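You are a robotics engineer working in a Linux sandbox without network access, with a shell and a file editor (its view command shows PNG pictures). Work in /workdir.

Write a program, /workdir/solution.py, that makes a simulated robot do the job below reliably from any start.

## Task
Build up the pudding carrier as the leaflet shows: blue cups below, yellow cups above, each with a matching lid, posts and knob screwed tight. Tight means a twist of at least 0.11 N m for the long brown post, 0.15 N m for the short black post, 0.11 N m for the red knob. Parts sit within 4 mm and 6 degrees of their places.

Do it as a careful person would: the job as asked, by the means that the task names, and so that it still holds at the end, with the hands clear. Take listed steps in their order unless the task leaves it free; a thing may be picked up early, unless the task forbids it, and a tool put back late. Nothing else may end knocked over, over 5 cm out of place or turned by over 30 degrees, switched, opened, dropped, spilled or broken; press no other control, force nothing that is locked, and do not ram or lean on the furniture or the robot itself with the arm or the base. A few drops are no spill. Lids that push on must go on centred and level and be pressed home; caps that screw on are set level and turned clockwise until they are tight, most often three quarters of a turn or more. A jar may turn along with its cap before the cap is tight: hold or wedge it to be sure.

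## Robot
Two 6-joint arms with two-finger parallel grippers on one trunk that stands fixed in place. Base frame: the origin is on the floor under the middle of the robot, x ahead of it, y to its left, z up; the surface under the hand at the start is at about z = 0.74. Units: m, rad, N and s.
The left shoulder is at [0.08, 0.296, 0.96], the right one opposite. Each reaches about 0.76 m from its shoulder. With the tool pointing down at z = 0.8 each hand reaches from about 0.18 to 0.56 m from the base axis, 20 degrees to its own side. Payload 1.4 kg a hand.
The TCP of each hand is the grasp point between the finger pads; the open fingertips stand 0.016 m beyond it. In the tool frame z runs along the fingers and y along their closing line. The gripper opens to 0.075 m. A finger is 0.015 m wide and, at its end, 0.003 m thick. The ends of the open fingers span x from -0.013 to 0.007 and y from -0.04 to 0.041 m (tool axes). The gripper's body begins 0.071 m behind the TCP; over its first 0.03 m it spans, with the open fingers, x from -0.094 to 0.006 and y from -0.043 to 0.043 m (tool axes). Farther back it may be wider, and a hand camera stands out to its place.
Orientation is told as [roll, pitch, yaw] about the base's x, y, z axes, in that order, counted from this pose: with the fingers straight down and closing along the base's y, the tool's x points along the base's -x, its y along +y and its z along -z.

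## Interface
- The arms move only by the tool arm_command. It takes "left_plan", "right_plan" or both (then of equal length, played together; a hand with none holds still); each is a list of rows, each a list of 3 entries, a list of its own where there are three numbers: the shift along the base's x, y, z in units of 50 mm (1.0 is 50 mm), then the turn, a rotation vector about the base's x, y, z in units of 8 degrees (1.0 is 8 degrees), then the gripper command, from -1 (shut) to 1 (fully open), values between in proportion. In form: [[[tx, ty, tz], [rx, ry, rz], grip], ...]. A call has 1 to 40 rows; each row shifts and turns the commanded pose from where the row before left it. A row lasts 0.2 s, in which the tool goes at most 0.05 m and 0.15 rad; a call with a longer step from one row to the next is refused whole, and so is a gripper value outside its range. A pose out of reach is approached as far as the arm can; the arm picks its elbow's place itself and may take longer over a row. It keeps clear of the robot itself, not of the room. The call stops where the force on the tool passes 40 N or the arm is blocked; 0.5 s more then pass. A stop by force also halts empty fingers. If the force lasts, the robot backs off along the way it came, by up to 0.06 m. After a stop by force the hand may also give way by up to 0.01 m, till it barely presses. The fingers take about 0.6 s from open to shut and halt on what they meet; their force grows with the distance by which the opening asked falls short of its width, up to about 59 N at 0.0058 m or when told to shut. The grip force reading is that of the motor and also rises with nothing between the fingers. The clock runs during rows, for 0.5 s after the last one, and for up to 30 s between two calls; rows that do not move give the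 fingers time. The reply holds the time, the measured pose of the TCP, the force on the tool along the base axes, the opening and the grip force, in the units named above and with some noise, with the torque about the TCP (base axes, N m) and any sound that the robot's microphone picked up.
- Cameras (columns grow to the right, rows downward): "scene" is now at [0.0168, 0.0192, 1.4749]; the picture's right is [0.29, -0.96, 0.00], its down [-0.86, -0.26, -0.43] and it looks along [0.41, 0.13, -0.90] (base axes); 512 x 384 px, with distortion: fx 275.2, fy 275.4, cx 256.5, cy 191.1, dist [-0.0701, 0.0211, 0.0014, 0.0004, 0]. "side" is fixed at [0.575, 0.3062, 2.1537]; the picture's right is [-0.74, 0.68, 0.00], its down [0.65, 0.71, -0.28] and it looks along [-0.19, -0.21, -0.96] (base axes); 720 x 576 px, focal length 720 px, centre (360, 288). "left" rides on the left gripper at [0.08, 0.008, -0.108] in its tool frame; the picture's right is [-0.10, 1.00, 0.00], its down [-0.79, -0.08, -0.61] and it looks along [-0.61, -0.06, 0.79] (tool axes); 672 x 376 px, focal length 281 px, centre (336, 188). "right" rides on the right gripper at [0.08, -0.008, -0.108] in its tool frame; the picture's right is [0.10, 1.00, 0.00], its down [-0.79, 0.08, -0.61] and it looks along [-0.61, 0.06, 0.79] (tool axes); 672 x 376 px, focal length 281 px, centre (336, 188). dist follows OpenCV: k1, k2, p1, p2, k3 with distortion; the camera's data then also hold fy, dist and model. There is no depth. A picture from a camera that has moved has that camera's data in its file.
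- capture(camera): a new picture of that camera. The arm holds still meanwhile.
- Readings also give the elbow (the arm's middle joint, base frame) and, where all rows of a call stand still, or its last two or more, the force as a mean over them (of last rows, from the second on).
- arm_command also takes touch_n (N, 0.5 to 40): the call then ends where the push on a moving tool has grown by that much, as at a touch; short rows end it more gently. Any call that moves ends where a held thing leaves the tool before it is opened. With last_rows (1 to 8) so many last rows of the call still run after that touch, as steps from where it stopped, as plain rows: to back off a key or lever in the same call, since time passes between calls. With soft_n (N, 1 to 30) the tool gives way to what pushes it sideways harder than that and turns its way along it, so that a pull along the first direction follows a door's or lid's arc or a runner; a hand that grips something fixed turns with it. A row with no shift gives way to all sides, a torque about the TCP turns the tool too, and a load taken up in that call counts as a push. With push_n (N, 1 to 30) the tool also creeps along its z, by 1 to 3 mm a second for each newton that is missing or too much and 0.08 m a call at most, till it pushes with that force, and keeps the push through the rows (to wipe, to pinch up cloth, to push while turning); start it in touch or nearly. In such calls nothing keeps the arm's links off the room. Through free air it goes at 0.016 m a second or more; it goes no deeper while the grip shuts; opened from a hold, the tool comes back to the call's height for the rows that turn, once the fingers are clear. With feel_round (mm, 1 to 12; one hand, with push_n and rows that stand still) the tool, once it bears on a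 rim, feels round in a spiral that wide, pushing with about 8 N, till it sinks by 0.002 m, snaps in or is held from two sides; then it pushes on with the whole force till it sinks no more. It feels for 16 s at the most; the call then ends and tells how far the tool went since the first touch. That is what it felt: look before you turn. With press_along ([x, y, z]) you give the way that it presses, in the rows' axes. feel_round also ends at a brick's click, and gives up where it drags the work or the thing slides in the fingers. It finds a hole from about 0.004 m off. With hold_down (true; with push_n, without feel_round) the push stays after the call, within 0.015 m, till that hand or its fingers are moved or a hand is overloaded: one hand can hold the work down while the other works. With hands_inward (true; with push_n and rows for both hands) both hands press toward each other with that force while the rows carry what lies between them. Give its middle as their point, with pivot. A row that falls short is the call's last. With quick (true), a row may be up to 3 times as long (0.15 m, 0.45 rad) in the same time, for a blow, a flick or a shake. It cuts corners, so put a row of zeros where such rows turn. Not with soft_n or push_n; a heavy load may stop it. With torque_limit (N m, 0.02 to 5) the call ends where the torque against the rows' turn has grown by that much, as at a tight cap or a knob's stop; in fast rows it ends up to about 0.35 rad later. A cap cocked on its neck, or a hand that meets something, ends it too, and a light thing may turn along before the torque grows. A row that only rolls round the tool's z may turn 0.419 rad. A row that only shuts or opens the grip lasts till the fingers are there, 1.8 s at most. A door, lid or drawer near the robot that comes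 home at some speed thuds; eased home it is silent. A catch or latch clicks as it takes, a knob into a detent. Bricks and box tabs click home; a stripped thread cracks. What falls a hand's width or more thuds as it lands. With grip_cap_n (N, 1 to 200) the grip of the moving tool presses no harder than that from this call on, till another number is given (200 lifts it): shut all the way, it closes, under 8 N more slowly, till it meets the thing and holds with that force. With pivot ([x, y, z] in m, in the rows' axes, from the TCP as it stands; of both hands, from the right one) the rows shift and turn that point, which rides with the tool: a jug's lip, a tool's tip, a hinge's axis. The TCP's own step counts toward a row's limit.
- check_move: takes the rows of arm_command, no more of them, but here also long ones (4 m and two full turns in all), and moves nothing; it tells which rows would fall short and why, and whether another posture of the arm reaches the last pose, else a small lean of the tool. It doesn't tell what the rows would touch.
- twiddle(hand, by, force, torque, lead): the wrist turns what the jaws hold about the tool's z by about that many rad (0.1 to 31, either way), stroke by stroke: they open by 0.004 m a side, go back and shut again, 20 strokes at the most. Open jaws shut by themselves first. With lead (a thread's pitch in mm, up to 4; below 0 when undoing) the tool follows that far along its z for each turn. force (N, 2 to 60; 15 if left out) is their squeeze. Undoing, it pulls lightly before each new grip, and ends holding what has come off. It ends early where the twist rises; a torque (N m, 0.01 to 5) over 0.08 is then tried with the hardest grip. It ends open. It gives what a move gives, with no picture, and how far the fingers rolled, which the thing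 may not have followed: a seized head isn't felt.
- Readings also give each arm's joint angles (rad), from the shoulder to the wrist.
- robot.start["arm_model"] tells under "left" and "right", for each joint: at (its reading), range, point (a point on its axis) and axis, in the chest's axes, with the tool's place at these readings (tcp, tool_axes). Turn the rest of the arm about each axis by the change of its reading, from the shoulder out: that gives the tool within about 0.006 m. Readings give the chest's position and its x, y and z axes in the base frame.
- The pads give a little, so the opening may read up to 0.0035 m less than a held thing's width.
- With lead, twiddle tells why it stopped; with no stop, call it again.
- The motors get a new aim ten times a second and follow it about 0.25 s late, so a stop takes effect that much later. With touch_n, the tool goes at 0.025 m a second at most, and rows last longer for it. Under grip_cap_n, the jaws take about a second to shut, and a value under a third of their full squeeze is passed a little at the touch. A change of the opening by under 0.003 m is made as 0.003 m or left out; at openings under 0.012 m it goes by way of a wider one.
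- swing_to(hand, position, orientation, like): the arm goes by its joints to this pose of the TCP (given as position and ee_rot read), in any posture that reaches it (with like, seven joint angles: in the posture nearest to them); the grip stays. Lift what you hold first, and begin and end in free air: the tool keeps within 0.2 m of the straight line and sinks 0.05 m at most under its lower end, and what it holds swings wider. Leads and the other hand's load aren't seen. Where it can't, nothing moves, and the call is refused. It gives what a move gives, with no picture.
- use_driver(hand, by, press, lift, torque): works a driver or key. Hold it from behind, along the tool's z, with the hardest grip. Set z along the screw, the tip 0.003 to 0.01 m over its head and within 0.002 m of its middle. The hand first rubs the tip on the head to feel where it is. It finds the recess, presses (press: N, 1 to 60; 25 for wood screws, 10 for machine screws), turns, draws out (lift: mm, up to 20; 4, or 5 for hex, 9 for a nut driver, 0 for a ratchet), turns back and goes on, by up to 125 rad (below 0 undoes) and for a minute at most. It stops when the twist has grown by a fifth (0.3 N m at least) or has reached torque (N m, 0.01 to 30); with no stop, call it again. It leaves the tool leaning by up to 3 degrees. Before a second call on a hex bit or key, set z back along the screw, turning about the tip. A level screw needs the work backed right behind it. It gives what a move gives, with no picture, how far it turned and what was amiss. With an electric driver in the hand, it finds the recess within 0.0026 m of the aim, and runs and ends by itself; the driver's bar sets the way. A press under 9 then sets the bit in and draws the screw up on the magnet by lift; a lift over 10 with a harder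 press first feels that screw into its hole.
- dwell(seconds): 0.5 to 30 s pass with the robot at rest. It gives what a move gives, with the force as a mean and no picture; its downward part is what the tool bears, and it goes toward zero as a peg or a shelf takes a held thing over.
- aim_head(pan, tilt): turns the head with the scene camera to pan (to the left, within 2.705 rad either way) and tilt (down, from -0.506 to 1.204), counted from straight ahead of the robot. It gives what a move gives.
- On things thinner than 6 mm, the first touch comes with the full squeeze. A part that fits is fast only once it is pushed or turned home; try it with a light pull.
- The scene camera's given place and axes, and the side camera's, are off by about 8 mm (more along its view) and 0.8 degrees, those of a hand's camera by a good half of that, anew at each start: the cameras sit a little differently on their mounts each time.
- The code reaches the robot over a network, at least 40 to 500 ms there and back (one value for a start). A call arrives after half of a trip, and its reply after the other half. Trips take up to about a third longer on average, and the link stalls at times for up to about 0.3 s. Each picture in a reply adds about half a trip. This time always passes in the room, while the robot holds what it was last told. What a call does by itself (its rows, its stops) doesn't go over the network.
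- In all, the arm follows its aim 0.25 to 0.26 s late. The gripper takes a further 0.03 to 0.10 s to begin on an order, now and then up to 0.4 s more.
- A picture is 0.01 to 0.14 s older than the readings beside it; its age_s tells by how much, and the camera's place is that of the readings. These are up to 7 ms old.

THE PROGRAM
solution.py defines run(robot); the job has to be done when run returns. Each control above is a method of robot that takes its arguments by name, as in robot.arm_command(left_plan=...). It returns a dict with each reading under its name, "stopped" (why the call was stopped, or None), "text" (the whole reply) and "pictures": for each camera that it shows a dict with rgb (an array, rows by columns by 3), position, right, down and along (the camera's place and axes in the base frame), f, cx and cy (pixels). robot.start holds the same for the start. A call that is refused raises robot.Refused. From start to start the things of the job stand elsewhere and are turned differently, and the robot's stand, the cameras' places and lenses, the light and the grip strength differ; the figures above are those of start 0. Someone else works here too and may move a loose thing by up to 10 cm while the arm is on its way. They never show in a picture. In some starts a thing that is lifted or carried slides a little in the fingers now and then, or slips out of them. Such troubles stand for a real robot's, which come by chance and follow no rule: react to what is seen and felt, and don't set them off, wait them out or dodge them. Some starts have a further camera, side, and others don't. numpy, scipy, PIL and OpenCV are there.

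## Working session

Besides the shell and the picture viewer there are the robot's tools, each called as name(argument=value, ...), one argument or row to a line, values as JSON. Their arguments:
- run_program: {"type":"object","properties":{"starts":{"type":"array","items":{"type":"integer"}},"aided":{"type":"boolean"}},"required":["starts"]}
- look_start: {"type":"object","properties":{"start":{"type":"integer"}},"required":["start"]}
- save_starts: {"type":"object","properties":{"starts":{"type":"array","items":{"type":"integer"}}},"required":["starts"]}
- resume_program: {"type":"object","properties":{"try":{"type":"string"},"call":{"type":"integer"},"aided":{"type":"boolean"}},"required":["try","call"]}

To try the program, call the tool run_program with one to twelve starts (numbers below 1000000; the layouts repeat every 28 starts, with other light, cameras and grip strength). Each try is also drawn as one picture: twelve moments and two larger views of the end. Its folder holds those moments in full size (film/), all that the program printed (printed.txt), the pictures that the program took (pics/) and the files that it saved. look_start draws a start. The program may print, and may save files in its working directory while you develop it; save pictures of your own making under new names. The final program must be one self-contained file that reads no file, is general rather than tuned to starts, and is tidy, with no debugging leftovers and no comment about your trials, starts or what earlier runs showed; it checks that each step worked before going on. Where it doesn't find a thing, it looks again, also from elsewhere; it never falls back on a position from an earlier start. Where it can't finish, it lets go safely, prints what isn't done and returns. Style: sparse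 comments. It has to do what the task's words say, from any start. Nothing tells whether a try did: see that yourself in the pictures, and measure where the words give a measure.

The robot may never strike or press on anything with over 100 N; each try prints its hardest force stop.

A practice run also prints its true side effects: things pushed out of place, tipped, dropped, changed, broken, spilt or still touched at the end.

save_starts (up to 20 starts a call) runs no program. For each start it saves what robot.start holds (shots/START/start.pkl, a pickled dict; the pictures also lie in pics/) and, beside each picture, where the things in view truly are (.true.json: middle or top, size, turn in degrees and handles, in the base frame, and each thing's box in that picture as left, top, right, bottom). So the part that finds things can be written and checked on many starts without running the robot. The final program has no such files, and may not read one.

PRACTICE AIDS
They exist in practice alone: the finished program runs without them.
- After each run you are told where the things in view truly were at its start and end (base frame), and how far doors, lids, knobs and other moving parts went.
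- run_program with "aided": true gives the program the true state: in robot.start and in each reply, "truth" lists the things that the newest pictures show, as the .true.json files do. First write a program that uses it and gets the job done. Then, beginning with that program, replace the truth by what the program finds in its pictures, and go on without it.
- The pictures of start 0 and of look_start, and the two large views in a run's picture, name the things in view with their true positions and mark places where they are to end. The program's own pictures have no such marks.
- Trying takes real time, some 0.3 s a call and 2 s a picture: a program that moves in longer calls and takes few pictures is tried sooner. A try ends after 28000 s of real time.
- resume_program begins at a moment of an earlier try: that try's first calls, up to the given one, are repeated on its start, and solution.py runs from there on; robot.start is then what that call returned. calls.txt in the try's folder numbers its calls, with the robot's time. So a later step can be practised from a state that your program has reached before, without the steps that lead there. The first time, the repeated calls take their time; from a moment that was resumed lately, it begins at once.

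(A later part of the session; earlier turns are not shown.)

```bash
cd /workdir && cat src/world.py
```

```text
from see import *

STAND = np.array([(-0.2, -0.43, 0.8), (0.162, 0.43, 0.865)])
BOARD_FROM_BASE = np.array([(-0.181, -0.381, -0.05), (0.141, 0.381, 0)])
WORK_AREA = np.array([(0.12, -0.64, 0.72), (0.82, 0.64, 0.93)])
DEGREE = np.pi / 180

# How a joint's true angle differs from its reading (mrad, mean and spread): an offset, sag per N m,
# backlash by the last direction, wind-up per 10 mrad of lag, and a part that drifts as the arm moves.
BEND_MEAN = np.array([[0, 0, 0, -20, 0, 0], [0, 0.8, 0, 5.5, 10, 0], [-1, -0.1, -0.2, -0.3, -0.7, -0.5],
                      [-3, -0.4, -0.2, -0.1, -1, -0.3], [0] * 6]) / 1000
BEND_SPREAD = np.array([[20, 20, 20, 45, 30, 30], [0, 1.2, 1.5, 5, 6, 3], [1] * 6, [2, 1, 1, 1, 1, 1], [1, 1, 1, 1.5, 1.5, 1.5]]) / 1000


def spread_of(shift, turn):
    return np.diag(np.r_[np.ones(3) * shift, np.ones(3) * turn] ** 2)


def tilt_of(T):
    return np.arccos(np.clip(T[..., 2, 2], -1, 1))


class Node:
    """An estimated pose T, in the room or riding on a parent, with six slots in the filter's state."""

    def __init__(self, T, slot, parent=None):
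        self.T, self.slot, self.parent = T, slot, parent

    @property
    def pose(self):
        return self.T if self.parent is None else self.parent.pose @ self.T

    def twists(self, size):
        J = np.zeros((6, size)) if self.parent is None else self.parent.twists(size)
        J[:, self.slot] = adjoint(self.pose)
        return J


class Thing(Node):
    def __init__(self, kind, T, slot):
        super().__init__(T, slot)
        self.kind, self.shape = kind, kind.shape
        self.sightings, self.misses, self.seen_at, self.settled, self.fit = 0, 0, -1, False, None
        self.taken_from, self.held_width = None, None

    @property
    def placed(self):
        return isinstance(self.parent, Thing)

    @property
    def held(self):
        return isinstance(self.parent, ArmModel)

    @property
    def in_carrier(self):
        return self.placed or self.kind.name == "base"

    @property
    def loose(self):
        return not (self.in_carrier or self.held)

    @property
    def middle(self):
        return apply(self.pose, self.shape.middle)


class ArmModel:
    """Where an arm truly is, given its readings."""

    def __init__(self, hand, world):
        self.hand, self.bend, self.slot = hand, BEND_MEAN.copy(), world.allot(np.diag(BEND_SPREAD.ravel() ** 2))
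        self.shoulder = pose(None, (0.06, 0.3 * SIDE[hand], SHOULDER_Z))
        self.root = Node(self.shoulder, world.allot(spread_of(0.006, 0.009)))
        self.camera = Node(camera_mount(hand), world.allot(spread_of([0.003, 0.003, 0.006], 0.006)), self)
        self.q, self.way, self.lag, self.width = None, np.zeros(6), np.zeros(6), 0.075

    @property
    def placement(self):
        return self.root.T @ inv(self.shoulder)

    @property
    def pose(self):
        return self.tool

    def joints(self, T):
        """The readings at which the tool truly has the poses T, and the room to the joints' limits."""
        return ik(self.hand, inv(self.placement) @ T, self.error)

    def tools(self, q):
        return self.placement @ fk(self.hand, q + self.error)

    @contextlib.contextmanager
    def posed(self, q):
        """Takes the arm as being at other readings for a while."""
        now, self.q = self.q, q
        try:
            self.refresh()
            yield
        finally:
            self.q = now
            self.refresh()

    def refresh(self):
        self.load = np.array([np.ones(6), gravity_torques(self.hand, self.q), self.way, 100 * np.clip(self.lag, -0.02, 0.02), np.ones(6)])
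        self.error = (self.bend * self.load).sum(0)
        points, axes, T = chain(self.hand, self.q + self.error)
        self.points, self.axes, self.tool = apply(self.placement, points), axes @ self.root.T[:3, :3].T, self.placement @ T

    def twists(self, size):
        J = self.root.twists(size)
        J[:, self.slot] = np.tile(np.c_[np.cross(self.points, self.axes), self.axes].T, len(self.load)) * self.load.ravel()
        return J

    def blocks(self):
        ends = apply(self.placement, link_ends(self.hand, self.q + self.error))
        links = [(Block(rod(a, b, r + 0.008)), np.eye(4)) for a, b, r in zip(ends, ends[1:], LINK_RADII)]
        return hand_blocks(self.tool, self.width), links


class World:
    """One Kalman filter over the arms' errors, the cameras' mounts and the poses of all things."""

    def __init__(self):
        self.P, self.things, self.spare, self.lenses, self.clock = np.zeros((0, 0)), [], [], {}, 0
        self.arms = {hand: ArmModel(hand, self) for hand in SIDE}
        self.head, self.head_given = Node(np.eye(4), self.allot(spread_of(0.008, 0.012))), np.eye(4)
        self.stand, self.home, self.slab = STAND.copy(), np.array([0.46, 0, BOARD]), None

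    @property
    def board(self):
        return self.home + BOARD_FROM_BASE

    def find_board(self):
        """The base stands at its place on the board at first."""
        for base in self.of("base"):
            self.home = np.r_[base.pose[:2, 3], BOARD]
            self.slab = Slab(*self.board)

    def allot(self, spread):
        if self.spare:
            slot = self.spare.pop()
            self.P[slot], self.P[:, slot] = 0, 0
        else:
            slot = slice(len(self.P), len(self.P) + len(spread))
            self.P = np.pad(self.P, (0, len(spread)))
        self.P[slot, slot] = spread
        return slot

    def of(self, name):
        return [t for t in self.things if t.kind.name == name]

    def forget(self, thing):
        self.things.remove(thing)
        self.spare.append(thing.slot)

    def loosen(self, node, shift, turn):
        self.P[node.slot, node.slot] += spread_of(shift, turn)

    def reset(self, thing, T, spread):
        self.P[thing.slot], self.P[:, thing.slot] = 0, 0
        self.P[thing.slot, thing.slot] = spread
        thing.T, thing.settled = T, False

    def spread(self, node, frame=None):
        """The covariance of a node's pose in its own axes, relative to another node or to the room."""
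        A = self.relative(node, frame)
        return A @ self.P @ A.T

    def relative(self, node, frame):
        J = node.twists(len(self.P)) - (0 if frame is None else frame.twists(len(self.P)))
        return adjoint(inv(node.pose)) @ J

    def hand_over(self, thing, parent):
        """Lets a thing ride on an arm or on another thing, or with None stand in the room."""
        T, F = thing.pose, np.eye(len(self.P))
        F[thing.slot] = self.relative(thing, parent)
        self.P = F @ self.P @ F.T
        thing.parent, thing.T, thing.settled = parent, T if parent is None else inv(parent.pose) @ T, False

    def move_arm(self, hand, q, lag, width):
        arm = self.arms[hand]
        if arm.q is not None:
            step = q - arm.q
            arm.way = np.clip(arm.way + np.sign(step) * np.maximum(np.abs(step) - 0.002, 0) / 0.002, -1, 1)
            keep = np.exp(-np.linalg.norm(step) / 0.6 - np.minimum(np.abs(step), 0.02) * 2)
            drift = slice(arm.slot.stop - 6, arm.slot.stop)
            arm.bend[-1] *= keep
            self.P[drift] *= keep[:, None]
            self.P[:, drift] *= keep
            self.P[drift, drift] += np.diag((1 - keep ** 2) * BEND_SPREAD[-1] ** 2)
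        arm.q, arm.lag, arm.width = q, lag, width
        arm.refresh()

    def shift(self, dx):
        for arm in self.arms.values():
            arm.bend += dx[arm.slot].reshape(arm.bend.shape)
        for node in [self.head, *self.things, *(n for arm in self.arms.values() for n in (arm.root, arm.camera))]:
            node.T = nudged(node.T, dx[node.slot])
        for arm in self.arms.values():
            arm.refresh()

    def measure(self, node, frame, T, H, g=0, noise=0):
        """Takes in that node has the pose T in frame, with information H, pull g and an added covariance."""
        total = np.zeros(len(self.P))
        for _ in range(3):
            A = self.relative(node, frame)
            gain = self.P @ A.T @ np.linalg.inv(np.eye(6) + H @ (A @ self.P @ A.T + noise))
            expected = node.pose if frame is None else inv(frame.pose) @ node.pose
            step = gain @ (g + H @ (between(expected, T) + A @ total)) - total
            self.shift(step)
            total += step
            if np.abs(step).max() < 0.004:
                break
        self.P -= gain @ H @ A @ self.P
        self.P = (self.P + self.P.T) / 2

    def pin(self, node, frame, T, spreads):
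        """Takes in that node is at T in frame, as far as the six spreads tell; its turn about its own axis stays."""
        now = node.pose if frame is None else inv(frame.pose) @ node.pose
        turn = inv(T) @ now
        self.measure(node, frame, T @ pose(rot(2, np.arctan2(turn[1, 0], turn[0, 0]))), np.diag(np.power(spreads, -2.0)))

    def settle(self, thing):
        """A thing that stands nearly upright and nearly on the board or table does so exactly."""
        T, spread = thing.pose, np.sqrt(np.diag(self.spread(thing)))
        level = min((BOARD, TABLE), key=lambda z: abs(z - T[2, 3]))
        sure = spread[2] < 0.003 and spread[3:5].max() < 4 * DEGREE
        if sure and tilt_of(T) < 5 * DEGREE and abs(T[2, 3] - level) < 0.0035:
            self.pin(thing, None, pose(None, (*T[:2, 3], level)), [1, 1, 0.0006, 0.006, 0.006, 9])
            thing.settled = True

    def open_view(self, name, picture):
        if name not in self.lenses:
            self.lenses[name] = Lens(picture)
        view = View(picture, self.lenses[name])
        if name in SIDE:
            arm = self.arms[name]
            view.camera = arm.camera
            if np.trace(self.P[arm.camera.slot, arm.camera.slot][:3, :3]) > 0.002 ** 2:
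                self.find_mount(view, arm)
        else:
            view.camera, step = self.head, inv(self.head_given) @ given_camera(picture)
            self.head.T, self.head_given = self.head.T @ step, given_camera(picture)
            turn = np.linalg.norm(log_rot(step[:3, :3]))
            self.loosen(self.head, 0.0003 + 0.005 * min(turn, 1), 0.0005 + 0.008 * min(turn, 1))
        back = inv(view.camera.pose)
        view.add_cover([(Block(box(*self.stand.T)), back)], 4)
        for hand, arm in self.arms.items():
            own, links = ([(block, back @ T) for block, T in blocks] for blocks in arm.blocks())
            if hand == name:
                view.add_cover(own[:len(FINGER_BLOCKS) + 2], 2)
            else:
                view.add_cover(own + links, 3)
        return view

    def find_mount(self, view, arm):
        """Measures how a camera sits on its hand from the outline of the fingers."""
        prior = inv(arm.camera.T)
        edges = view.finger_edges(arm.width, prior)
        shifts = box(*(np.arange(-n, n + 1, 2) for n in (10, 10, 16))) / 1000
        uv, dark = view.lens.pixels(apply(prior, edges.X) + shifts[:, None]), cv2.GaussianBlur(view.planes[DARK], (0, 0), 1.5)
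        step = np.clip(sample(dark, uv - 3 * edges.normal) - sample(dark, uv + 3 * edges.normal), -0.4, 0.4)
        fingers = Node(np.eye(4), slice(0, 0), arm)
        fingers.twists = arm.twists
        fit = view.fit(lambda T: view.finger_edges(arm.width, T), prior, self.spread(fingers, arm.camera), (6, 4, 3, 2, 2),
                       shifted(prior, shifts[step.mean(1).argmax()]))
        if fit and fit.share > 0.5:
            self.measure(fingers, arm.camera, fit.T, fit.H / 4, fit.g / 4, spread_of(0.0005, 0.002))

    def find_stand(self, view):
        """Measures where the grey top of the robot's stand ends, as the things are placed."""
        x, y = np.mgrid[-0.025:0.025:0.0005, -0.15:0.15:0.005]
        X = apply(inv(view.camera.pose), np.stack([STAND[1, 0] + x, y, STAND[1, 2] + 0 * x], -1))
        rgb = sample(cv2.GaussianBlur(view.rgb, (0, 0), 1), view.lens.pixels(X))
        rise = np.median(np.gradient(np.log((rgb[..., 0] + 8) / (rgb[..., 2] + 8)), axis=0), 1)
        first = (rise > 0.4 * rise.max()).argmax()
        self.stand[1, 0] = STAND[1, 0] + x[first + rise[first:first + 10].argmax(), 0]

    def others(self, view, thing, T):
        """What else may overlap with a thing at T in the picture, as (shape, pose in the camera's frame)."""
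        back, middle = inv(view.camera.pose), apply(T, thing.shape.middle)
        beside = self.slab and box_distance(apply(view.camera.pose, middle) * (1, 1, 0) + TABLE * UP, *self.board) > 0.005
        out = [(self.slab, back)] if beside else []
        for other in self.things:
            there = apply(back, other.middle)
            apart = np.arccos(np.clip(unit(middle) @ unit(there), -1, 1))
            if other is not thing and apart < 1.3 * (thing.shape.reach / np.linalg.norm(middle) + other.shape.reach / np.linalg.norm(there)) + 0.05:
                out.append((other.shape, back @ other.pose))
        return out

    @staticmethod
    def view_noise(view, thing, T):
        """What a single view can't tell about a pose however many edges it shows, in the thing's own axes."""
        shape, blur = thing.shape, 0.003 if thing.parent is view.camera.parent is not None else 0.001
        middle = apply(T, shape.middle)
        far, sight = np.linalg.norm(middle), unit(middle) @ T[:3, :3]
        noise = spread_of(0.0001 + 0.0009 * far, 0.0007 * far / shape.reach + 0.001)
        noise[:3, :3] += np.outer(sight, sight) * (0.002 * far + blur * far ** 2 / shape.reach) ** 2
        lever = adjoint(pose(None, shape.middle))
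        return lever @ noise @ lever.T

    def attempt(self, view, thing, prior, spread, start=None):
        """Fits a thing in a view from a prior pose in the camera's frame; the fit gets a score from 0 to 1."""
        shape, T = thing.shape, prior if start is None else start
        far = max(np.linalg.norm(apply(T, shape.middle)), 0.05)
        doubt = view.lens.f[0] / far * np.sqrt(np.trace(spread[:3, :3]) + shape.reach ** 2 * np.trace(spread[3:5, 3:5]))
        size = view.lens.f[0] * shape.radius / far
        if start is None and doubt > 6:
            T = view.slide(shape, T, min(3 * doubt, 70))[0]
        spans = [s for s in (12, 8, 5, 3) if s <= max(3, min(3 * doubt, 0.3 * size + 2))] + [2, 2]
        others = self.others(view, thing, T)
        fit = view.fit(lambda T: view.edges(shape, T, others), prior, spread + self.view_noise(view, thing, T), spans, T)
        if fit:
            fit.likeness = 0.75 if thing.parent else view.likeness(thing.kind, fit.T, others)
            fit.score, fit.size = 0.65 * fit.share + 0.35 * fit.likeness, size
        return fit

    def accept(self, view, thing, fit):
        self.measure(thing, view.camera, fit.T, fit.H / 3, fit.g / 3, self.view_noise(view, thing, fit.T))
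        if fit.size > 12 and fit.count > 25:
            thing.sightings, thing.misses, thing.seen_at, thing.fit = thing.sightings + 1, 0, self.clock, fit
        if thing.loose and not thing.settled:
            self.settle(thing)

    def showing(self, view, thing):
        """The share of a thing's outline that the view should show."""
        T = inv(view.camera.pose) @ thing.pose
        middle = apply(T, thing.shape.middle)
        if middle[2] < 0.03 or not view.lens.inside(view.lens.pixels(middle), -view.lens.f[0] * thing.shape.reach / middle[2]):
            return 0.0
        X = apply(T, thing.shape.contours(inv(T)[:3, 3], 0.006)[:, :3])
        free = view.free(view.lens.pixels(X), X[:, 2]) & (X[:, 2] > 0.03)
        return (free & (cast_all(self.others(view, thing, T), X / np.maximum(X[:, 2:], 1e-3))[0] > X[:, 2] - 0.002)).mean()

    def track(self, view, thing):
        """Follows a known thing in a view. One that has plainly gone from its place is forgotten."""
        showing = self.showing(view, thing)
        if showing < (0.12 if thing.kind.folds else 0.3):
            return
        prior = inv(view.camera.pose) @ thing.pose
        spread = self.spread(thing, view.camera)
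        fit = self.attempt(view, thing, prior, spread)
        score = fit.score if fit else 0
        if not (thing.sightings or thing.kind.folds or thing.parent):
            if fit and fit.size > 12 and showing > 0.55:
                view.doubtful.append((thing, score, fit.likeness))
            return
        wide = self.leeway(thing)
        if score < 0.72 and wide.any() and (fit is None or fit.size > 12):
            second = self.attempt(view, thing, prior, spread + wide)
            if second and second.count > 25 and second.score > max(score + 0.12, 0.62):
                self.P[thing.slot, thing.slot] += wide
                fit, score, thing.settled = second, second.score, thing.settled and thing.placed
        if fit and fit.size > 12 and thing.loose and "lid" in thing.kind.name and tilt_of(thing.pose) > 10 * DEGREE:
            fit = self.try_flip(view, thing, fit)
            score = fit.score
        if score > 0.55:
            self.accept(view, thing, fit)
        elif showing > 0.55 and thing.loose:
            view.doubtful.append((thing, score, view.likeness(thing.kind, prior, self.others(view, thing, prior))))
        elif showing > 0.55 and fit and fit.size > 12:
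            thing.misses += 1

    def try_flip(self, view, lid, fit):
        """A lid has much the same outline either way up; turns it over if that fits the view better."""
        flipped = self.attempt(view, lid, fit.T @ LID_FLIP, spread_of(0.002, 0.05), fit.T @ LID_FLIP)
        if not flipped or flipped.score < max(fit.score + 0.03, 0.6) or flipped.share * flipped.count < fit.share * fit.count:
            return fit
        F = np.eye(len(self.P))
        F[lid.slot, lid.slot] = adjoint(LID_FLIP)
        self.P, lid.T = F @ self.P @ F.T, lid.T @ LID_FLIP
        self.loosen(lid, 0.001, 0.03)
        return flipped

    @staticmethod
    def leeway(thing):
        """How far a thing may have moved unnoticed."""
        if thing.kind.name == "base":
            return spread_of([0.005, 0.005, 0], [0, 0, 8 * DEGREE])
        if thing.placed and thing.settled:
            return spread_of(0.0005, [3 * DEGREE, 3 * DEGREE, 8 * DEGREE]) * bool(thing.kind.folds)
        return spread_of(0.005, 8 * DEGREE)

    def levels(self, view, uv):
        """The heights at which a thing seen at a pixel may rest: by the board, or on the carrier."""
        camera, out = view.camera.pose, [(TABLE + BOARD) / 2]
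        ray = camera[:3, :3] @ view.lens.rays(uv)
        for thing in self.things:
            top = apply(thing.pose, (0, 0, thing.shape.ledge))
            spot = camera[:3, 3] + ray * (top[2] + 0.015 - camera[2, 3]) / ray[2]
            if thing.in_carrier and np.hypot(*(spot - top)[:2]) < thing.shape.radius + 0.015 and np.abs(np.subtract(out, top[2])).min() > 0.01:
                out.append(top[2])
        return out

    def guesses(self, view, kind, uv, level):
        """The ways in which a thing may rest at a pixel, as (pose, spread, lean)."""
        camera = view.camera.pose
        ray, out = camera[:3, :3] @ view.lens.rays(uv), []
        for rest in kind.rests:
            if rest == 0:
                lean = 0.05 if level < BOARD else 0.15
                ways = [(rot(2, a), 0.004) for a in np.arange(4 if kind.folds else 1) * np.pi / 6]
                spread = spread_of([0.03, 0.03, 0.006], [lean, lean, 0.3 * bool(kind.folds)])
            else:
                ways = [(rot(2, a) @ rot(1, rest), 0.001) for a in np.arange(12 if rest < 3 else 1) * np.pi / 6]
                spread = spread_of([0.03, 0.03, 0.006], [0.2, 0.2, 0])
            for R, above in ways:
                height = level + above - kind.shape.lowest(rest) + R[2] @ kind.shape.middle
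                middle = camera[:3, 3] + ray * (height - camera[2, 3]) / ray[2]
                T, S = pose(R, middle - R @ kind.shape.middle), spread.copy()
                S[:3, :3] = R.T @ S[:3, :3] @ R
                lever = adjoint(pose(None, kind.shape.middle))
                out.append((T, lever @ S @ lever.T, rest))
        return out

    def identify(self, view, kinds, uv):
        """The best explanation of a patch of paint: (fit, thing, spread) or None."""
        back, tries, free = inv(view.camera.pose), [], self.unexplained(view, kinds[0].paint)
        planes = {p: np.where(free, plane, np.minimum(plane, 0.4)) for p, plane in view.planes.items()}
        J = view.camera.twists(len(self.P))
        unsure = J @ self.P @ J.T
        for level, kind in itertools.product(self.levels(view, uv), kinds):
            ranked = []
            for T, spread, rest in self.guesses(view, kind, uv, level):
                span = view.lens.f[0] * kind.shape.reach / max(apply(back @ T, kind.shape.middle)[2], 0.05) * 0.7
                start, score = view.slide(kind.shape, back @ T, span, planes)
                ranked.append((score, rest, level, Thing(kind, T, None), spread, start))
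            ranked.sort(key=lambda r: -r[0])
            tries += [r for r in ranked if r[1] == 0][:2] + [r for r in ranked if r[1] > 0][:4]
        best = None
        for _, rest, level, thing, spread, start in sorted(tries, key=lambda r: r[1] > 0):
            A = adjoint(inv(thing.T))
            fit = self.attempt(view, thing, back @ thing.T, spread + A @ unsure @ A.T, start)
            if fit and fit.count > 14:
                there = view.camera.pose @ fit.T
                low = there[2, 3] + thing.shape.lowest(tilt_of(there))
                fit.rank = fit.score + 0.05 * np.log(fit.count) + 0.02 * (rest == 0) - 0.05 * (rest > 2)
                fit.rank -= 20 * max(abs(low - level) - 0.018, 0) + 0.5 * max(abs(tilt_of(there) - rest) - 0.25, 0)
                if best is None or fit.rank > best[0].rank:
                    best = fit, thing, spread
                if fit.score > 0.9 and fit.size > 14:
                    break
        return best if best and best[0].score > 0.62 and best[0].likeness > 0.45 and best[0].rank > 0.78 else None

    def chart(self, view):
        """Notes where the pixels of a view lie on the table and which paint each should show, -1 where a loose thing is."""
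        camera = view.camera.pose
        rays = view.lens.grid @ camera[:3, :3].T.astype(np.float32)
        view.depth = (0.765 - camera[2, 3]) / np.minimum(rays[..., 2], -1e-3)
        view.spots = camera[:3, 3].astype(np.float32) + rays * view.depth[..., None]
        view.expected, nearest = np.zeros(view.cover[::2, ::2].shape, int), np.full(view.cover[::2, ::2].shape, np.inf)
        for thing in self.things:
            T = inv(camera) @ thing.pose
            if apply(T, thing.shape.middle)[2] > 0.02:
                window = tuple(slice(s.start // 2, (s.stop + 1) // 2) for s in view.lens.window(apply(T, thing.shape.hull)))
                rays = view.lens.grid[::2, ::2][window]
                depth, paint, _ = (a.reshape(rays.shape[:2]) for a in cast_all([(thing.shape, T)], rays.reshape(-1, 3)))
                view.expected[window] = np.where(depth < nearest[window], paint if thing.in_carrier else -1, view.expected[window])
                nearest[window] = np.minimum(nearest[window], depth)

    @staticmethod
    def unexplained(view, paint):
        """The pixels where nothing that is known accounts for a paint."""
        known = cv2.dilate(np.isin(view.expected, (-1, paint)).astype(np.uint8), np.ones((3, 3))).repeat(2, 0).repeat(2, 1)
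        return (known[:view.cover.shape[0], :view.cover.shape[1]] == 0) & (view.cover > 8)

    def suspects(self, view, kind):
        """The pixels where a thing of some kind is looked for: all if one is lacking, else those near the hand
        to which one that is out of sight may have been moved."""
        inside = ((view.spots > WORK_AREA[0]) & (view.spots < WORK_AREA[1])).all(-1) & (view.depth < 1.1)
        if kind in self.wanted() and not (kind.folds and self.of(kind.name)):
            return inside
        strays = [t for t in self.of(kind.name) if t.loose and t.seen_at < self.clock
                  and np.linalg.norm(t.middle - view.camera.pose[:3, 3]) < 0.4 and self.showing(view, t) < 0.3]
        near = [((view.spots - t.middle.astype(np.float32)) ** 2).sum(-1) < 0.13 ** 2 for t in strays]
        return inside & (view.depth < 0.3) & np.any(near, 0)

    def discover(self, view):
        self.chart(view)
        for paint in dict.fromkeys(kind.paint for kind in KINDS.values()):
            areas = {kind: self.suspects(view, kind) for kind in KINDS.values() if kind.paint == paint}
            group, fresh, failures = [kind for kind in areas if areas[kind].any()], np.any(list(areas.values()), 0), 0
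            while failures < 3 and fresh.any():
                size = max(int(min(kind.shape.radius for kind in group) * view.lens.f[0] / np.median(view.depth[fresh])), 2)
                mask = ((view.planes[paint] > 0.5) & fresh & self.unexplained(view, paint)).astype(np.float32)
                dense = cv2.blur(cv2.blur(mask, (size + 1,) * 2), (size + 1,) * 2) * mask
                y, x = np.unravel_index(dense.argmax(), dense.shape)
                if dense[y, x] < 0.25:
                    break
                found = self.identify(view, [kind for kind in areas if kind in group or not kind.folds], np.array([x, y], float))
                if found and self.admit(view, *found):
                    self.chart(view)
                else:
                    failures += 1
                fresh &= np.hypot(*np.ogrid[-y:fresh.shape[0] - y, -x:fresh.shape[1] - x]) > (0.5 if found else 1.3) * size

    def admit(self, view, fit, thing, spread):
        middle = apply(view.camera.pose @ fit.T, thing.shape.middle)
        if box_distance(middle, *WORK_AREA) > 0 or any(t.shape.distance(apply(inv(t.pose), middle)) < 0.004 for t in self.things):
            return False
        if thing.kind.name == "base":
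            thing.T, spread = pose(thing.T[:3, :3], (*thing.T[:2, 3], BOARD)), spread_of([0.03, 0.03, 1e-4], [1e-4, 1e-4, 0.3])
        kin = [t for t in self.of(thing.kind.name) if t.sightings > 1]
        strays = [t for t in kin if t.loose and t.seen_at < self.clock and np.linalg.norm(t.middle - middle) < 0.13]
        if len(kin) >= thing.kind.count and strays and fit.size > 12:
            self.forget(min(strays, key=lambda t: np.linalg.norm(t.middle - middle)))
        thing.slot = self.allot(spread)
        self.things.append(thing)
        self.accept(view, thing, fit)
        return True

    def wanted(self):
        """The kinds of which fewer things are known for sure than there are."""
        return [kind for kind in KINDS.values() if sum(t.sightings > 1 for t in self.of(kind.name)) < kind.count]

    def observe(self, name, picture, only=None):
        self.clock += 1
        view = self.open_view(name, picture)
        view.doubtful, eye = [], view.camera.pose[:3, 3]
        things = [t for t in self.things if only is None or t in only]
        for thing in sorted(things, key=lambda t: (t.kind.name != "base", not t.placed, np.linalg.norm(t.middle - eye) / t.shape.radius)):
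            self.track(view, thing)
        for thing, score, likeness in view.doubtful:
            if thing in self.things:
                self.reconsider(view, thing, score, likeness)
        if only is None:
            self.discover(view)
        return view

    def reconsider(self, view, thing, score, likeness):
        """A thing doesn't look as expected: it lies another way, or it has gone."""
        self.things.remove(thing)
        kinds = [kind for kind in KINDS.values() if kind.paint == thing.kind.paint and kind.name != "base"]
        self.chart(view)
        found = self.identify(view, kinds, view.lens.pixels(apply(inv(view.camera.pose), thing.middle)))
        if (found and found[0].size > 12 and self.admit(view, *found)) or likeness < 0.1 or thing.sightings == 0 and score < 0.4:
            self.spare.append(thing.slot)
        else:
            self.things.append(thing)
```

```bash
cd /workdir && cat src/move.py src/look.py
```

```text
from world import *

MAX_OPENING = 0.075
DEADBAND = np.array([3.6, 13.4, 6.9, 5.7, 5.4, 5.3]) / 1000
SCATTER = np.array([2, 4, 5, 4, 3, 3]) / 1000
STIFFNESS = np.array([80, 80, 80, 10, 10, 10])
JOINT_SETS = [np.flatnonzero(chosen) for chosen in itertools.product((0, 1), repeat=6) if any(chosen)]
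BRISK, LOADED, GENTLE, SLOW = (0.04, 0.135), (0.022, 0.11), (0.014, 0.06), (0.005, 0.03)


class Setback(Exception):
    """A step went wrong; the job looks again and goes on from what it sees. weight: how much patience that costs."""

    def __init__(self, reason, weight=1):
        super().__init__(reason)
        self.weight = weight


class Drive:
    """Moves one arm. aim is where its motors pull to; friction holds each joint within DEADBAND of that.
    load is the upward force that the tool is to give, to bear a weight or, below 0, to press."""

    def __init__(self, robot, world, hand):
        self.robot, self.world, self.hand, self.arm = robot, world, hand, world.arms[hand]
        self.aim, self.doubt, self.grip = read_joints(robot.start, hand), spread_of(0.003, 0.008), 1.0
        self.load = 0.0
        self.note(robot.start)

    def note(self, reply):
        self.reply, q = reply, read_joints(reply, self.hand)
        self.world.move_arm(self.hand, q, self.aim - q, reply[self.hand + "_grip_width"])

    def strain(self, q):
        return jacobian(self.hand, q)[..., 2, :] * self.load / STIFFNESS

    def send(self, aims, rests=0, touching=False, expect=(), **options):
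        """Plays a list of aims as rows; gives why it stopped, if it did, and one of the words in expect tells of it."""
        aims = [self.aim, *(within_limits(aim, 0.012) for aim in aims)]
        aims = np.array(aims + aims[-1:] * rests)
        T, rows = fk(self.hand, aims), []
        for step in np.round([offset(A, B) for A, B in zip(T, T[1:])], 7):
            parts = int(max(np.linalg.norm(step[:3]) / 0.049, np.linalg.norm(step[3:]) / 0.147)) + 1
            rows += [[(step[:3] / 0.05 / parts).tolist(), (step[3:] / DEGREE / 8 / parts).tolist(), self.grip]] * parts
        for start in range(0, len(rows), 40):
            reply = self.robot.arm_command(**{self.hand + "_plan": rows[start:start + 40]}, **options)
            stopped = reply["stopped"] or next((key for key in reply if "out of reach" in key), None)
            if stopped:
                break
        q, free = read_joints(reply, self.hand), True
        if stopped:
            self.aim, self.doubt = q, spread_of(0.003, 0.012)
        else:
            travel = np.abs(offset(T[0], T[-1]))
            self.aim = aims[-1]
            self.doubt = self.doubt + spread_of(0.0003 + 0.004 * travel[:3].max(), 0.0007 + 0.002 * travel[3:].max())
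            if not touching and bend_of(q) > 0.2:
                free = self.correct_aim(q, np.sign(self.aim - aims[max(len(aims) - rests - 4, 0)]))
        self.note(reply)
        other = self.world.arms[other_than(self.hand)]
        self.world.move_arm(other.hand, read_joints(reply, other.hand), other.lag, other.width)
        if stopped and not any(word in stopped for word in expect):
            raise Setback(f"the {self.hand} arm stopped: {stopped}")
        if not free:
            raise Setback(f"the {self.hand} arm has run into something")
        return stopped

    def correct_aim(self, q, way):
        """The commanded pose is never told, but a joint that has moved trails it by its friction; tells whether the arm is free."""
        moved = (q - self.arm.q) * way > 0.004
        miss, A = q + moved * way * DEADBAND + self.strain(q) - self.aim, np.linalg.inv(jacobian(self.hand, (q + self.aim) / 2))
        S = A @ self.doubt @ A.T + np.diag(np.where(moved, SCATTER, 2 * DEADBAND) ** 2)
        if miss @ np.linalg.solve(S, miss) > 60:
            self.robot.note("aim", miss=miss, moved=moved, step=0 * miss, nis=miss @ np.linalg.solve(S, miss))  #dev
            self.doubt = self.doubt + spread_of(0.004, 0.012)
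            return False
        gain = self.doubt @ A.T @ np.linalg.inv(S)
        step, T = gain @ miss, fk(self.hand, self.aim)
        aim, room = ik(self.hand, pose(exp_rot(step[3:]) @ T[:3, :3], T[:3, 3] + step[:3]))
        if room > 0:
            self.aim, self.doubt = aim, self.doubt - gain @ A @ self.doubt
        self.robot.note("aim", miss=miss, moved=moved, step=step, nis=miss @ np.linalg.solve(S, miss))  #dev
        return True

    def aims(self, path, speed, lead):
        """Aims that take the joints along a path with an easy start and end, ahead of it by their friction."""
        T = fk(self.hand, path)
        steps = np.maximum(np.linalg.norm(np.diff(T[:, :3, 3], axis=0), axis=1) / speed[0],
                           np.linalg.norm(log_rot(T[1:, :3, :3] @ T[:-1, :3, :3].swapaxes(1, 2)), axis=1) / speed[1])
        done = np.r_[0, np.cumsum(steps + 1e-9)]
        count = int(done[-1] + 1.5) + (done[-1] > 3)
        pace = np.minimum(1, np.minimum(np.arange(1, count + 1) / 2, np.arange(count, 0, -1) / 2.5))
        at = np.r_[0, np.cumsum(pace)] / pace.sum() * done[-1]
        qs, out = np.stack([np.interp(at, done, path[:, j]) for j in range(6)], 1), []
        for a, b, strain in zip(qs, qs[1:], self.strain(qs[1:])):
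            lead = np.clip(lead + (b - a) / 0.002 * DEADBAND, -DEADBAND, DEADBAND)
            out.append(b + lead + strain)
        return out

    def follow(self, *paths, speed=BRISK, **options):
        aims = [self.aim]
        for path in paths:
            aims += self.aims(path, speed, np.clip(aims[-1] - path[0] - self.strain(path[0]), -DEADBAND, DEADBAND))
        return self.send(aims[1:], **options)

    def straight(self, T):
        """Readings along the tool's straight line to T, or None where the arm can't follow it."""
        q, room = self.arm.joints(line(self.arm.tool, T, 12))
        return q if room[1:].min() >= min(room[0], 0.005) else None

    def go(self, T, speed=GENTLE, **options):
        path = self.straight(T)
        if path is None:
            raise Setback(f"the {self.hand} arm can't reach that far")
        return self.follow(path, speed=speed, **options)

    def home_in(self, T, point=(0, 0, 0), within=(0.0015, 0.0015, 0.0015), tries=4):
        """Nudges the arm till a point of the tool is where it would be with the tool at T; gives what is left."""
        last, scale = np.zeros(6), np.r_[within, 0.025, 0.025, 0.025]
        for attempt in range(tries + 1):
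            here = apply(self.arm.tool, point)
            left = np.r_[apply(T, point) - here, offset(self.arm.tool, T)[3:]]
            if attempt == tries or np.linalg.norm((left / scale).reshape(2, 3), axis=1).max() < 1:
                return left[:3]
            if np.linalg.norm(left[:3]) > 0.008 or np.linalg.norm(left[3:]) > 0.05:
                self.go(T)
                continue
            J, before = (np.c_[np.cross(self.arm.axes, here - self.arm.points), self.arm.axes] / scale).T, self.arm.q
            step = self.surest_step(J, left / scale)
            way = np.sign(step)
            aim = np.where(way == 0, self.aim, before + step + way * DEADBAND * 0.9 + self.strain(before))
            stuck = (way == last) & (way != 0)
            self.send([np.where(stuck, way * np.maximum(way * aim, way * self.aim + np.maximum(np.abs(step), 0.002) * 0.8), aim)], expect=["reach"])
            self.robot.note("nudge", step=step, got=self.arm.q - before, lead=self.aim - self.arm.q, stuck=stuck, left=left[:3], q=before, within=within, after=apply(T, point) - apply(self.arm.tool, point))  #dev
            last = way * (way * (self.arm.q - before) < 0.4 * np.abs(step))

    @staticmethod
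    def surest_step(J, error):
        """Joints stick and slip, so each one that is moved adds scatter: the step uses as few as pay."""
        best, least = None, np.inf
        for joints in JOINT_SETS:
            A, step = J[:, joints], np.zeros(6)
            step[joints] = np.linalg.solve(A.T @ A + np.eye(len(joints)) / 0.04 ** 2, A.T @ error)
            cost = ((J @ step - error) ** 2).sum() + 0.5 * ((A * SCATTER[joints]) ** 2).sum() + (step ** 2).sum() / 0.04 ** 2
            if cost < least:
                best, least = step, cost
        return best

    def press(self, force):
        """Leans straight down on what the hand holds; 0 ends that."""
        self.load = -force
        self.send([self.arm.q + self.strain(self.arm.q)], 1, touching=True, expect=[""])

    @property
    def opening(self):
        return (self.grip + 1) / 2 * MAX_OPENING

    def set_grip(self, grip, rests, **options):
        self.grip, self.doubt = grip, self.doubt + spread_of([0, 0, 0.001], 0)
        self.send([], rests, touching=True, **options)

    def open(self, width):
        if self.load:
            self.press(0)
        self.set_grip(float(np.clip(2 * width / MAX_OPENING - 1, -1, 1)), 1, expect=[""])

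    def close(self, force):
        self.set_grip(-1.0, 2, grip_cap_n=force)
        return self.arm.width
from plan import *
from devview import say  #dev


class Scout:
    """Gets the arms about and keeps the picture of the world up to date."""

    def __init__(self, robot):
        self.robot, self.world = robot, World()
        self.drives = {hand: Drive(robot, self.world, hand) for hand in SIDE}
        self.planner, self.missed_at, self.sights = Planner(self.world), None, []

    def loose(self, *names):
        return [t for t in self.world.things if t.kind.name in names and t.loose and t.sightings]

    def seen(self, thing):
        return thing.seen_at == self.world.clock

    def look(self, camera, only=None):
        view = self.world.observe(camera, self.robot.capture(camera=camera)["pictures"][camera], only)
        self.robot.drawn(self.world, view)  #dev
        return view

    def parked(self, hand):
        return np.abs(self.world.arms[hand].q - self.planner.parked[hand]).max() < 0.06

    def park(self, hand):
        if not self.parked(hand):
            self.travel(hand, self.planner.parked[hand], make_way=False)

    def travel(self, hand, q, width=None, make_way=True):
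        """Takes an arm through free air to the readings q, with the other arm out of the way if need be."""
        drive, held = self.drives[hand], self.planner.held_by(hand)
        span = max(drive.arm.width, width or 0)
        paths = self.planner.transit(hand, q, span)
        if make_way and (paths is None or len(paths) > 3 and not held) and not self.parked(other_than(hand)):
            self.park(other_than(hand))
            paths = self.planner.transit(hand, q, span)
        if paths is None:
            raise Setback(f"no free way for the {hand} arm")
        drive.follow(*paths, speed=LOADED if held else BRISK)
        if width and abs(width - drive.opening) > 0.001:
            drive.open(width)

    def go_to_any(self, hand, goals):
        """Takes an empty arm to the first of some readings that there is a free way to; tells whether there was one."""
        for q in goals[:3]:
            paths = self.planner.transit(hand, q, self.world.arms[hand].width)
            if paths is not None:
                self.drives[hand].follow(*paths)
                return True
        return False

    def view_from(self, hand, point, distances, dislike=None, skip=()):
        """Looks at a point with a hand's camera, if there is a place to do so from."""
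        if self.go_to_any(hand, self.planner.viewpoints(hand, point, distances, dislike, skip)):
            self.look(hand)

    def look_anew(self, hand, thing):
        """Looks at a thing from another side than the hand's camera has now or has had lately."""
        point, camera = thing.middle, self.world.arms[hand].camera
        used = [unit(point - eye) for target, eye in self.sights[-8:] + [(point, camera.pose[:3, 3])] if np.linalg.norm(target - point) < 0.03]
        self.view_from(hand, point, [0.18, 0.22, 0.27], lambda sight: 2 * ((sight @ np.transpose(used)) ** 8).max(1) + thing.loose * sight[:, 2], [thing])
        self.sights.append((point, camera.pose[:3, 3]))

    def overview(self, pan=0.0, tilt=1.05):
        self.robot.aim_head(pan=pan, tilt=tilt)
        return self.look("scene")

    def survey(self):
        """Finds the base and the parts. The same pictures tell where the arms truly are."""
        world, planner = self.world, self.planner
        for camera in ("scene", "left", "right"):
            world.observe(camera, self.robot.start["pictures"][camera])
        for hand in SIDE:
            self.park(hand)
        for pan in (0.0, 0.5, -0.5):
            view = self.overview(pan)
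            if world.of("base"):
                break
        world.find_board()
        planner.map_paper(view)
        for hand, side in SIDE.items():
            for x, y, far, heading in ((0, 0, 0.26, 0), (0.08, 0.25, 0.27, -0.5), (-0.1, 0.3, 0.26, 0.5), (-0.12, 0.05, 0.25, -0.9), (0, 0, 0.2, -0.8)):
                wish = np.array([np.cos(heading), side * np.sin(heading), -1.3])
                self.view_from(hand, world.home + (x, side * y, 0.02), [far, far + 0.03], lambda sight: 3 * (1 - sight @ unit(wish)), world.things)
            world.find_board()
            self.confirm(hand)
            self.park(hand)
        if not world.of("base"):
            raise Setback("the base is nowhere to be seen", 4)
        world.find_stand(view)
        self.search(lambda: not world.wanted())

    def nearer_hand(self, point):
        return "left" if point[1] > 0 else "right"

    def confirm(self, hand):
        """Takes a closer look at what has only been glimpsed on a hand's side."""
        tried = []
        for kind in KINDS.values():
            if len(self.world.of(kind.name)) > kind.count and self.loose(kind.name):
                min(self.loose(kind.name), key=lambda t: t.fit.score).sightings = 0
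        while True:
            unsure = [t for t in self.world.things if t.sightings < 2 and t.loose and self.nearer_hand(t.middle) == hand
                      and sum(np.linalg.norm(t.middle - p) < 0.03 for p in tried) < 2]
            if not unsure:
                return
            thing = min(unsure, key=lambda t: np.linalg.norm(t.middle - self.world.arms[hand].tool[:3, 3]))
            tried.append(thing.middle)
            self.look_anew(hand, thing)

    def search(self, found):
        """Looks round till found() holds: where a thing was missed, from the head, and then all over the work area."""
        if self.missed_at is not None:
            centre, self.missed_at = np.r_[self.missed_at[:2], BOARD], None
            for far, step in ((0.24, (0, 0, 0)), (0.3, (-0.06, 0.06, 0)), (0.3, (0.06, -0.06, 0))):
                if not found():
                    self.view_from(self.nearer_hand(centre), centre + step, [far, far + 0.04], None, self.world.things)
        if not found():
            for hand in SIDE:
                self.park(hand)
            self.overview()
        for hand, side in SIDE.items():
            spots = [(x, side * y, BOARD) for y in (0.06, 0.26, 0.46) for x in (0.19, 0.35, 0.5, 0.66)]
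            for spot in [None, self.world.home + 0.1 * UP, *spots]:
                if found():
                    return
                if spot is not None:
                    self.view_from(hand, np.array(spot), [0.22, 0.26, 0.3], None, self.world.things)
                self.confirm(hand)
            self.park(hand)
```

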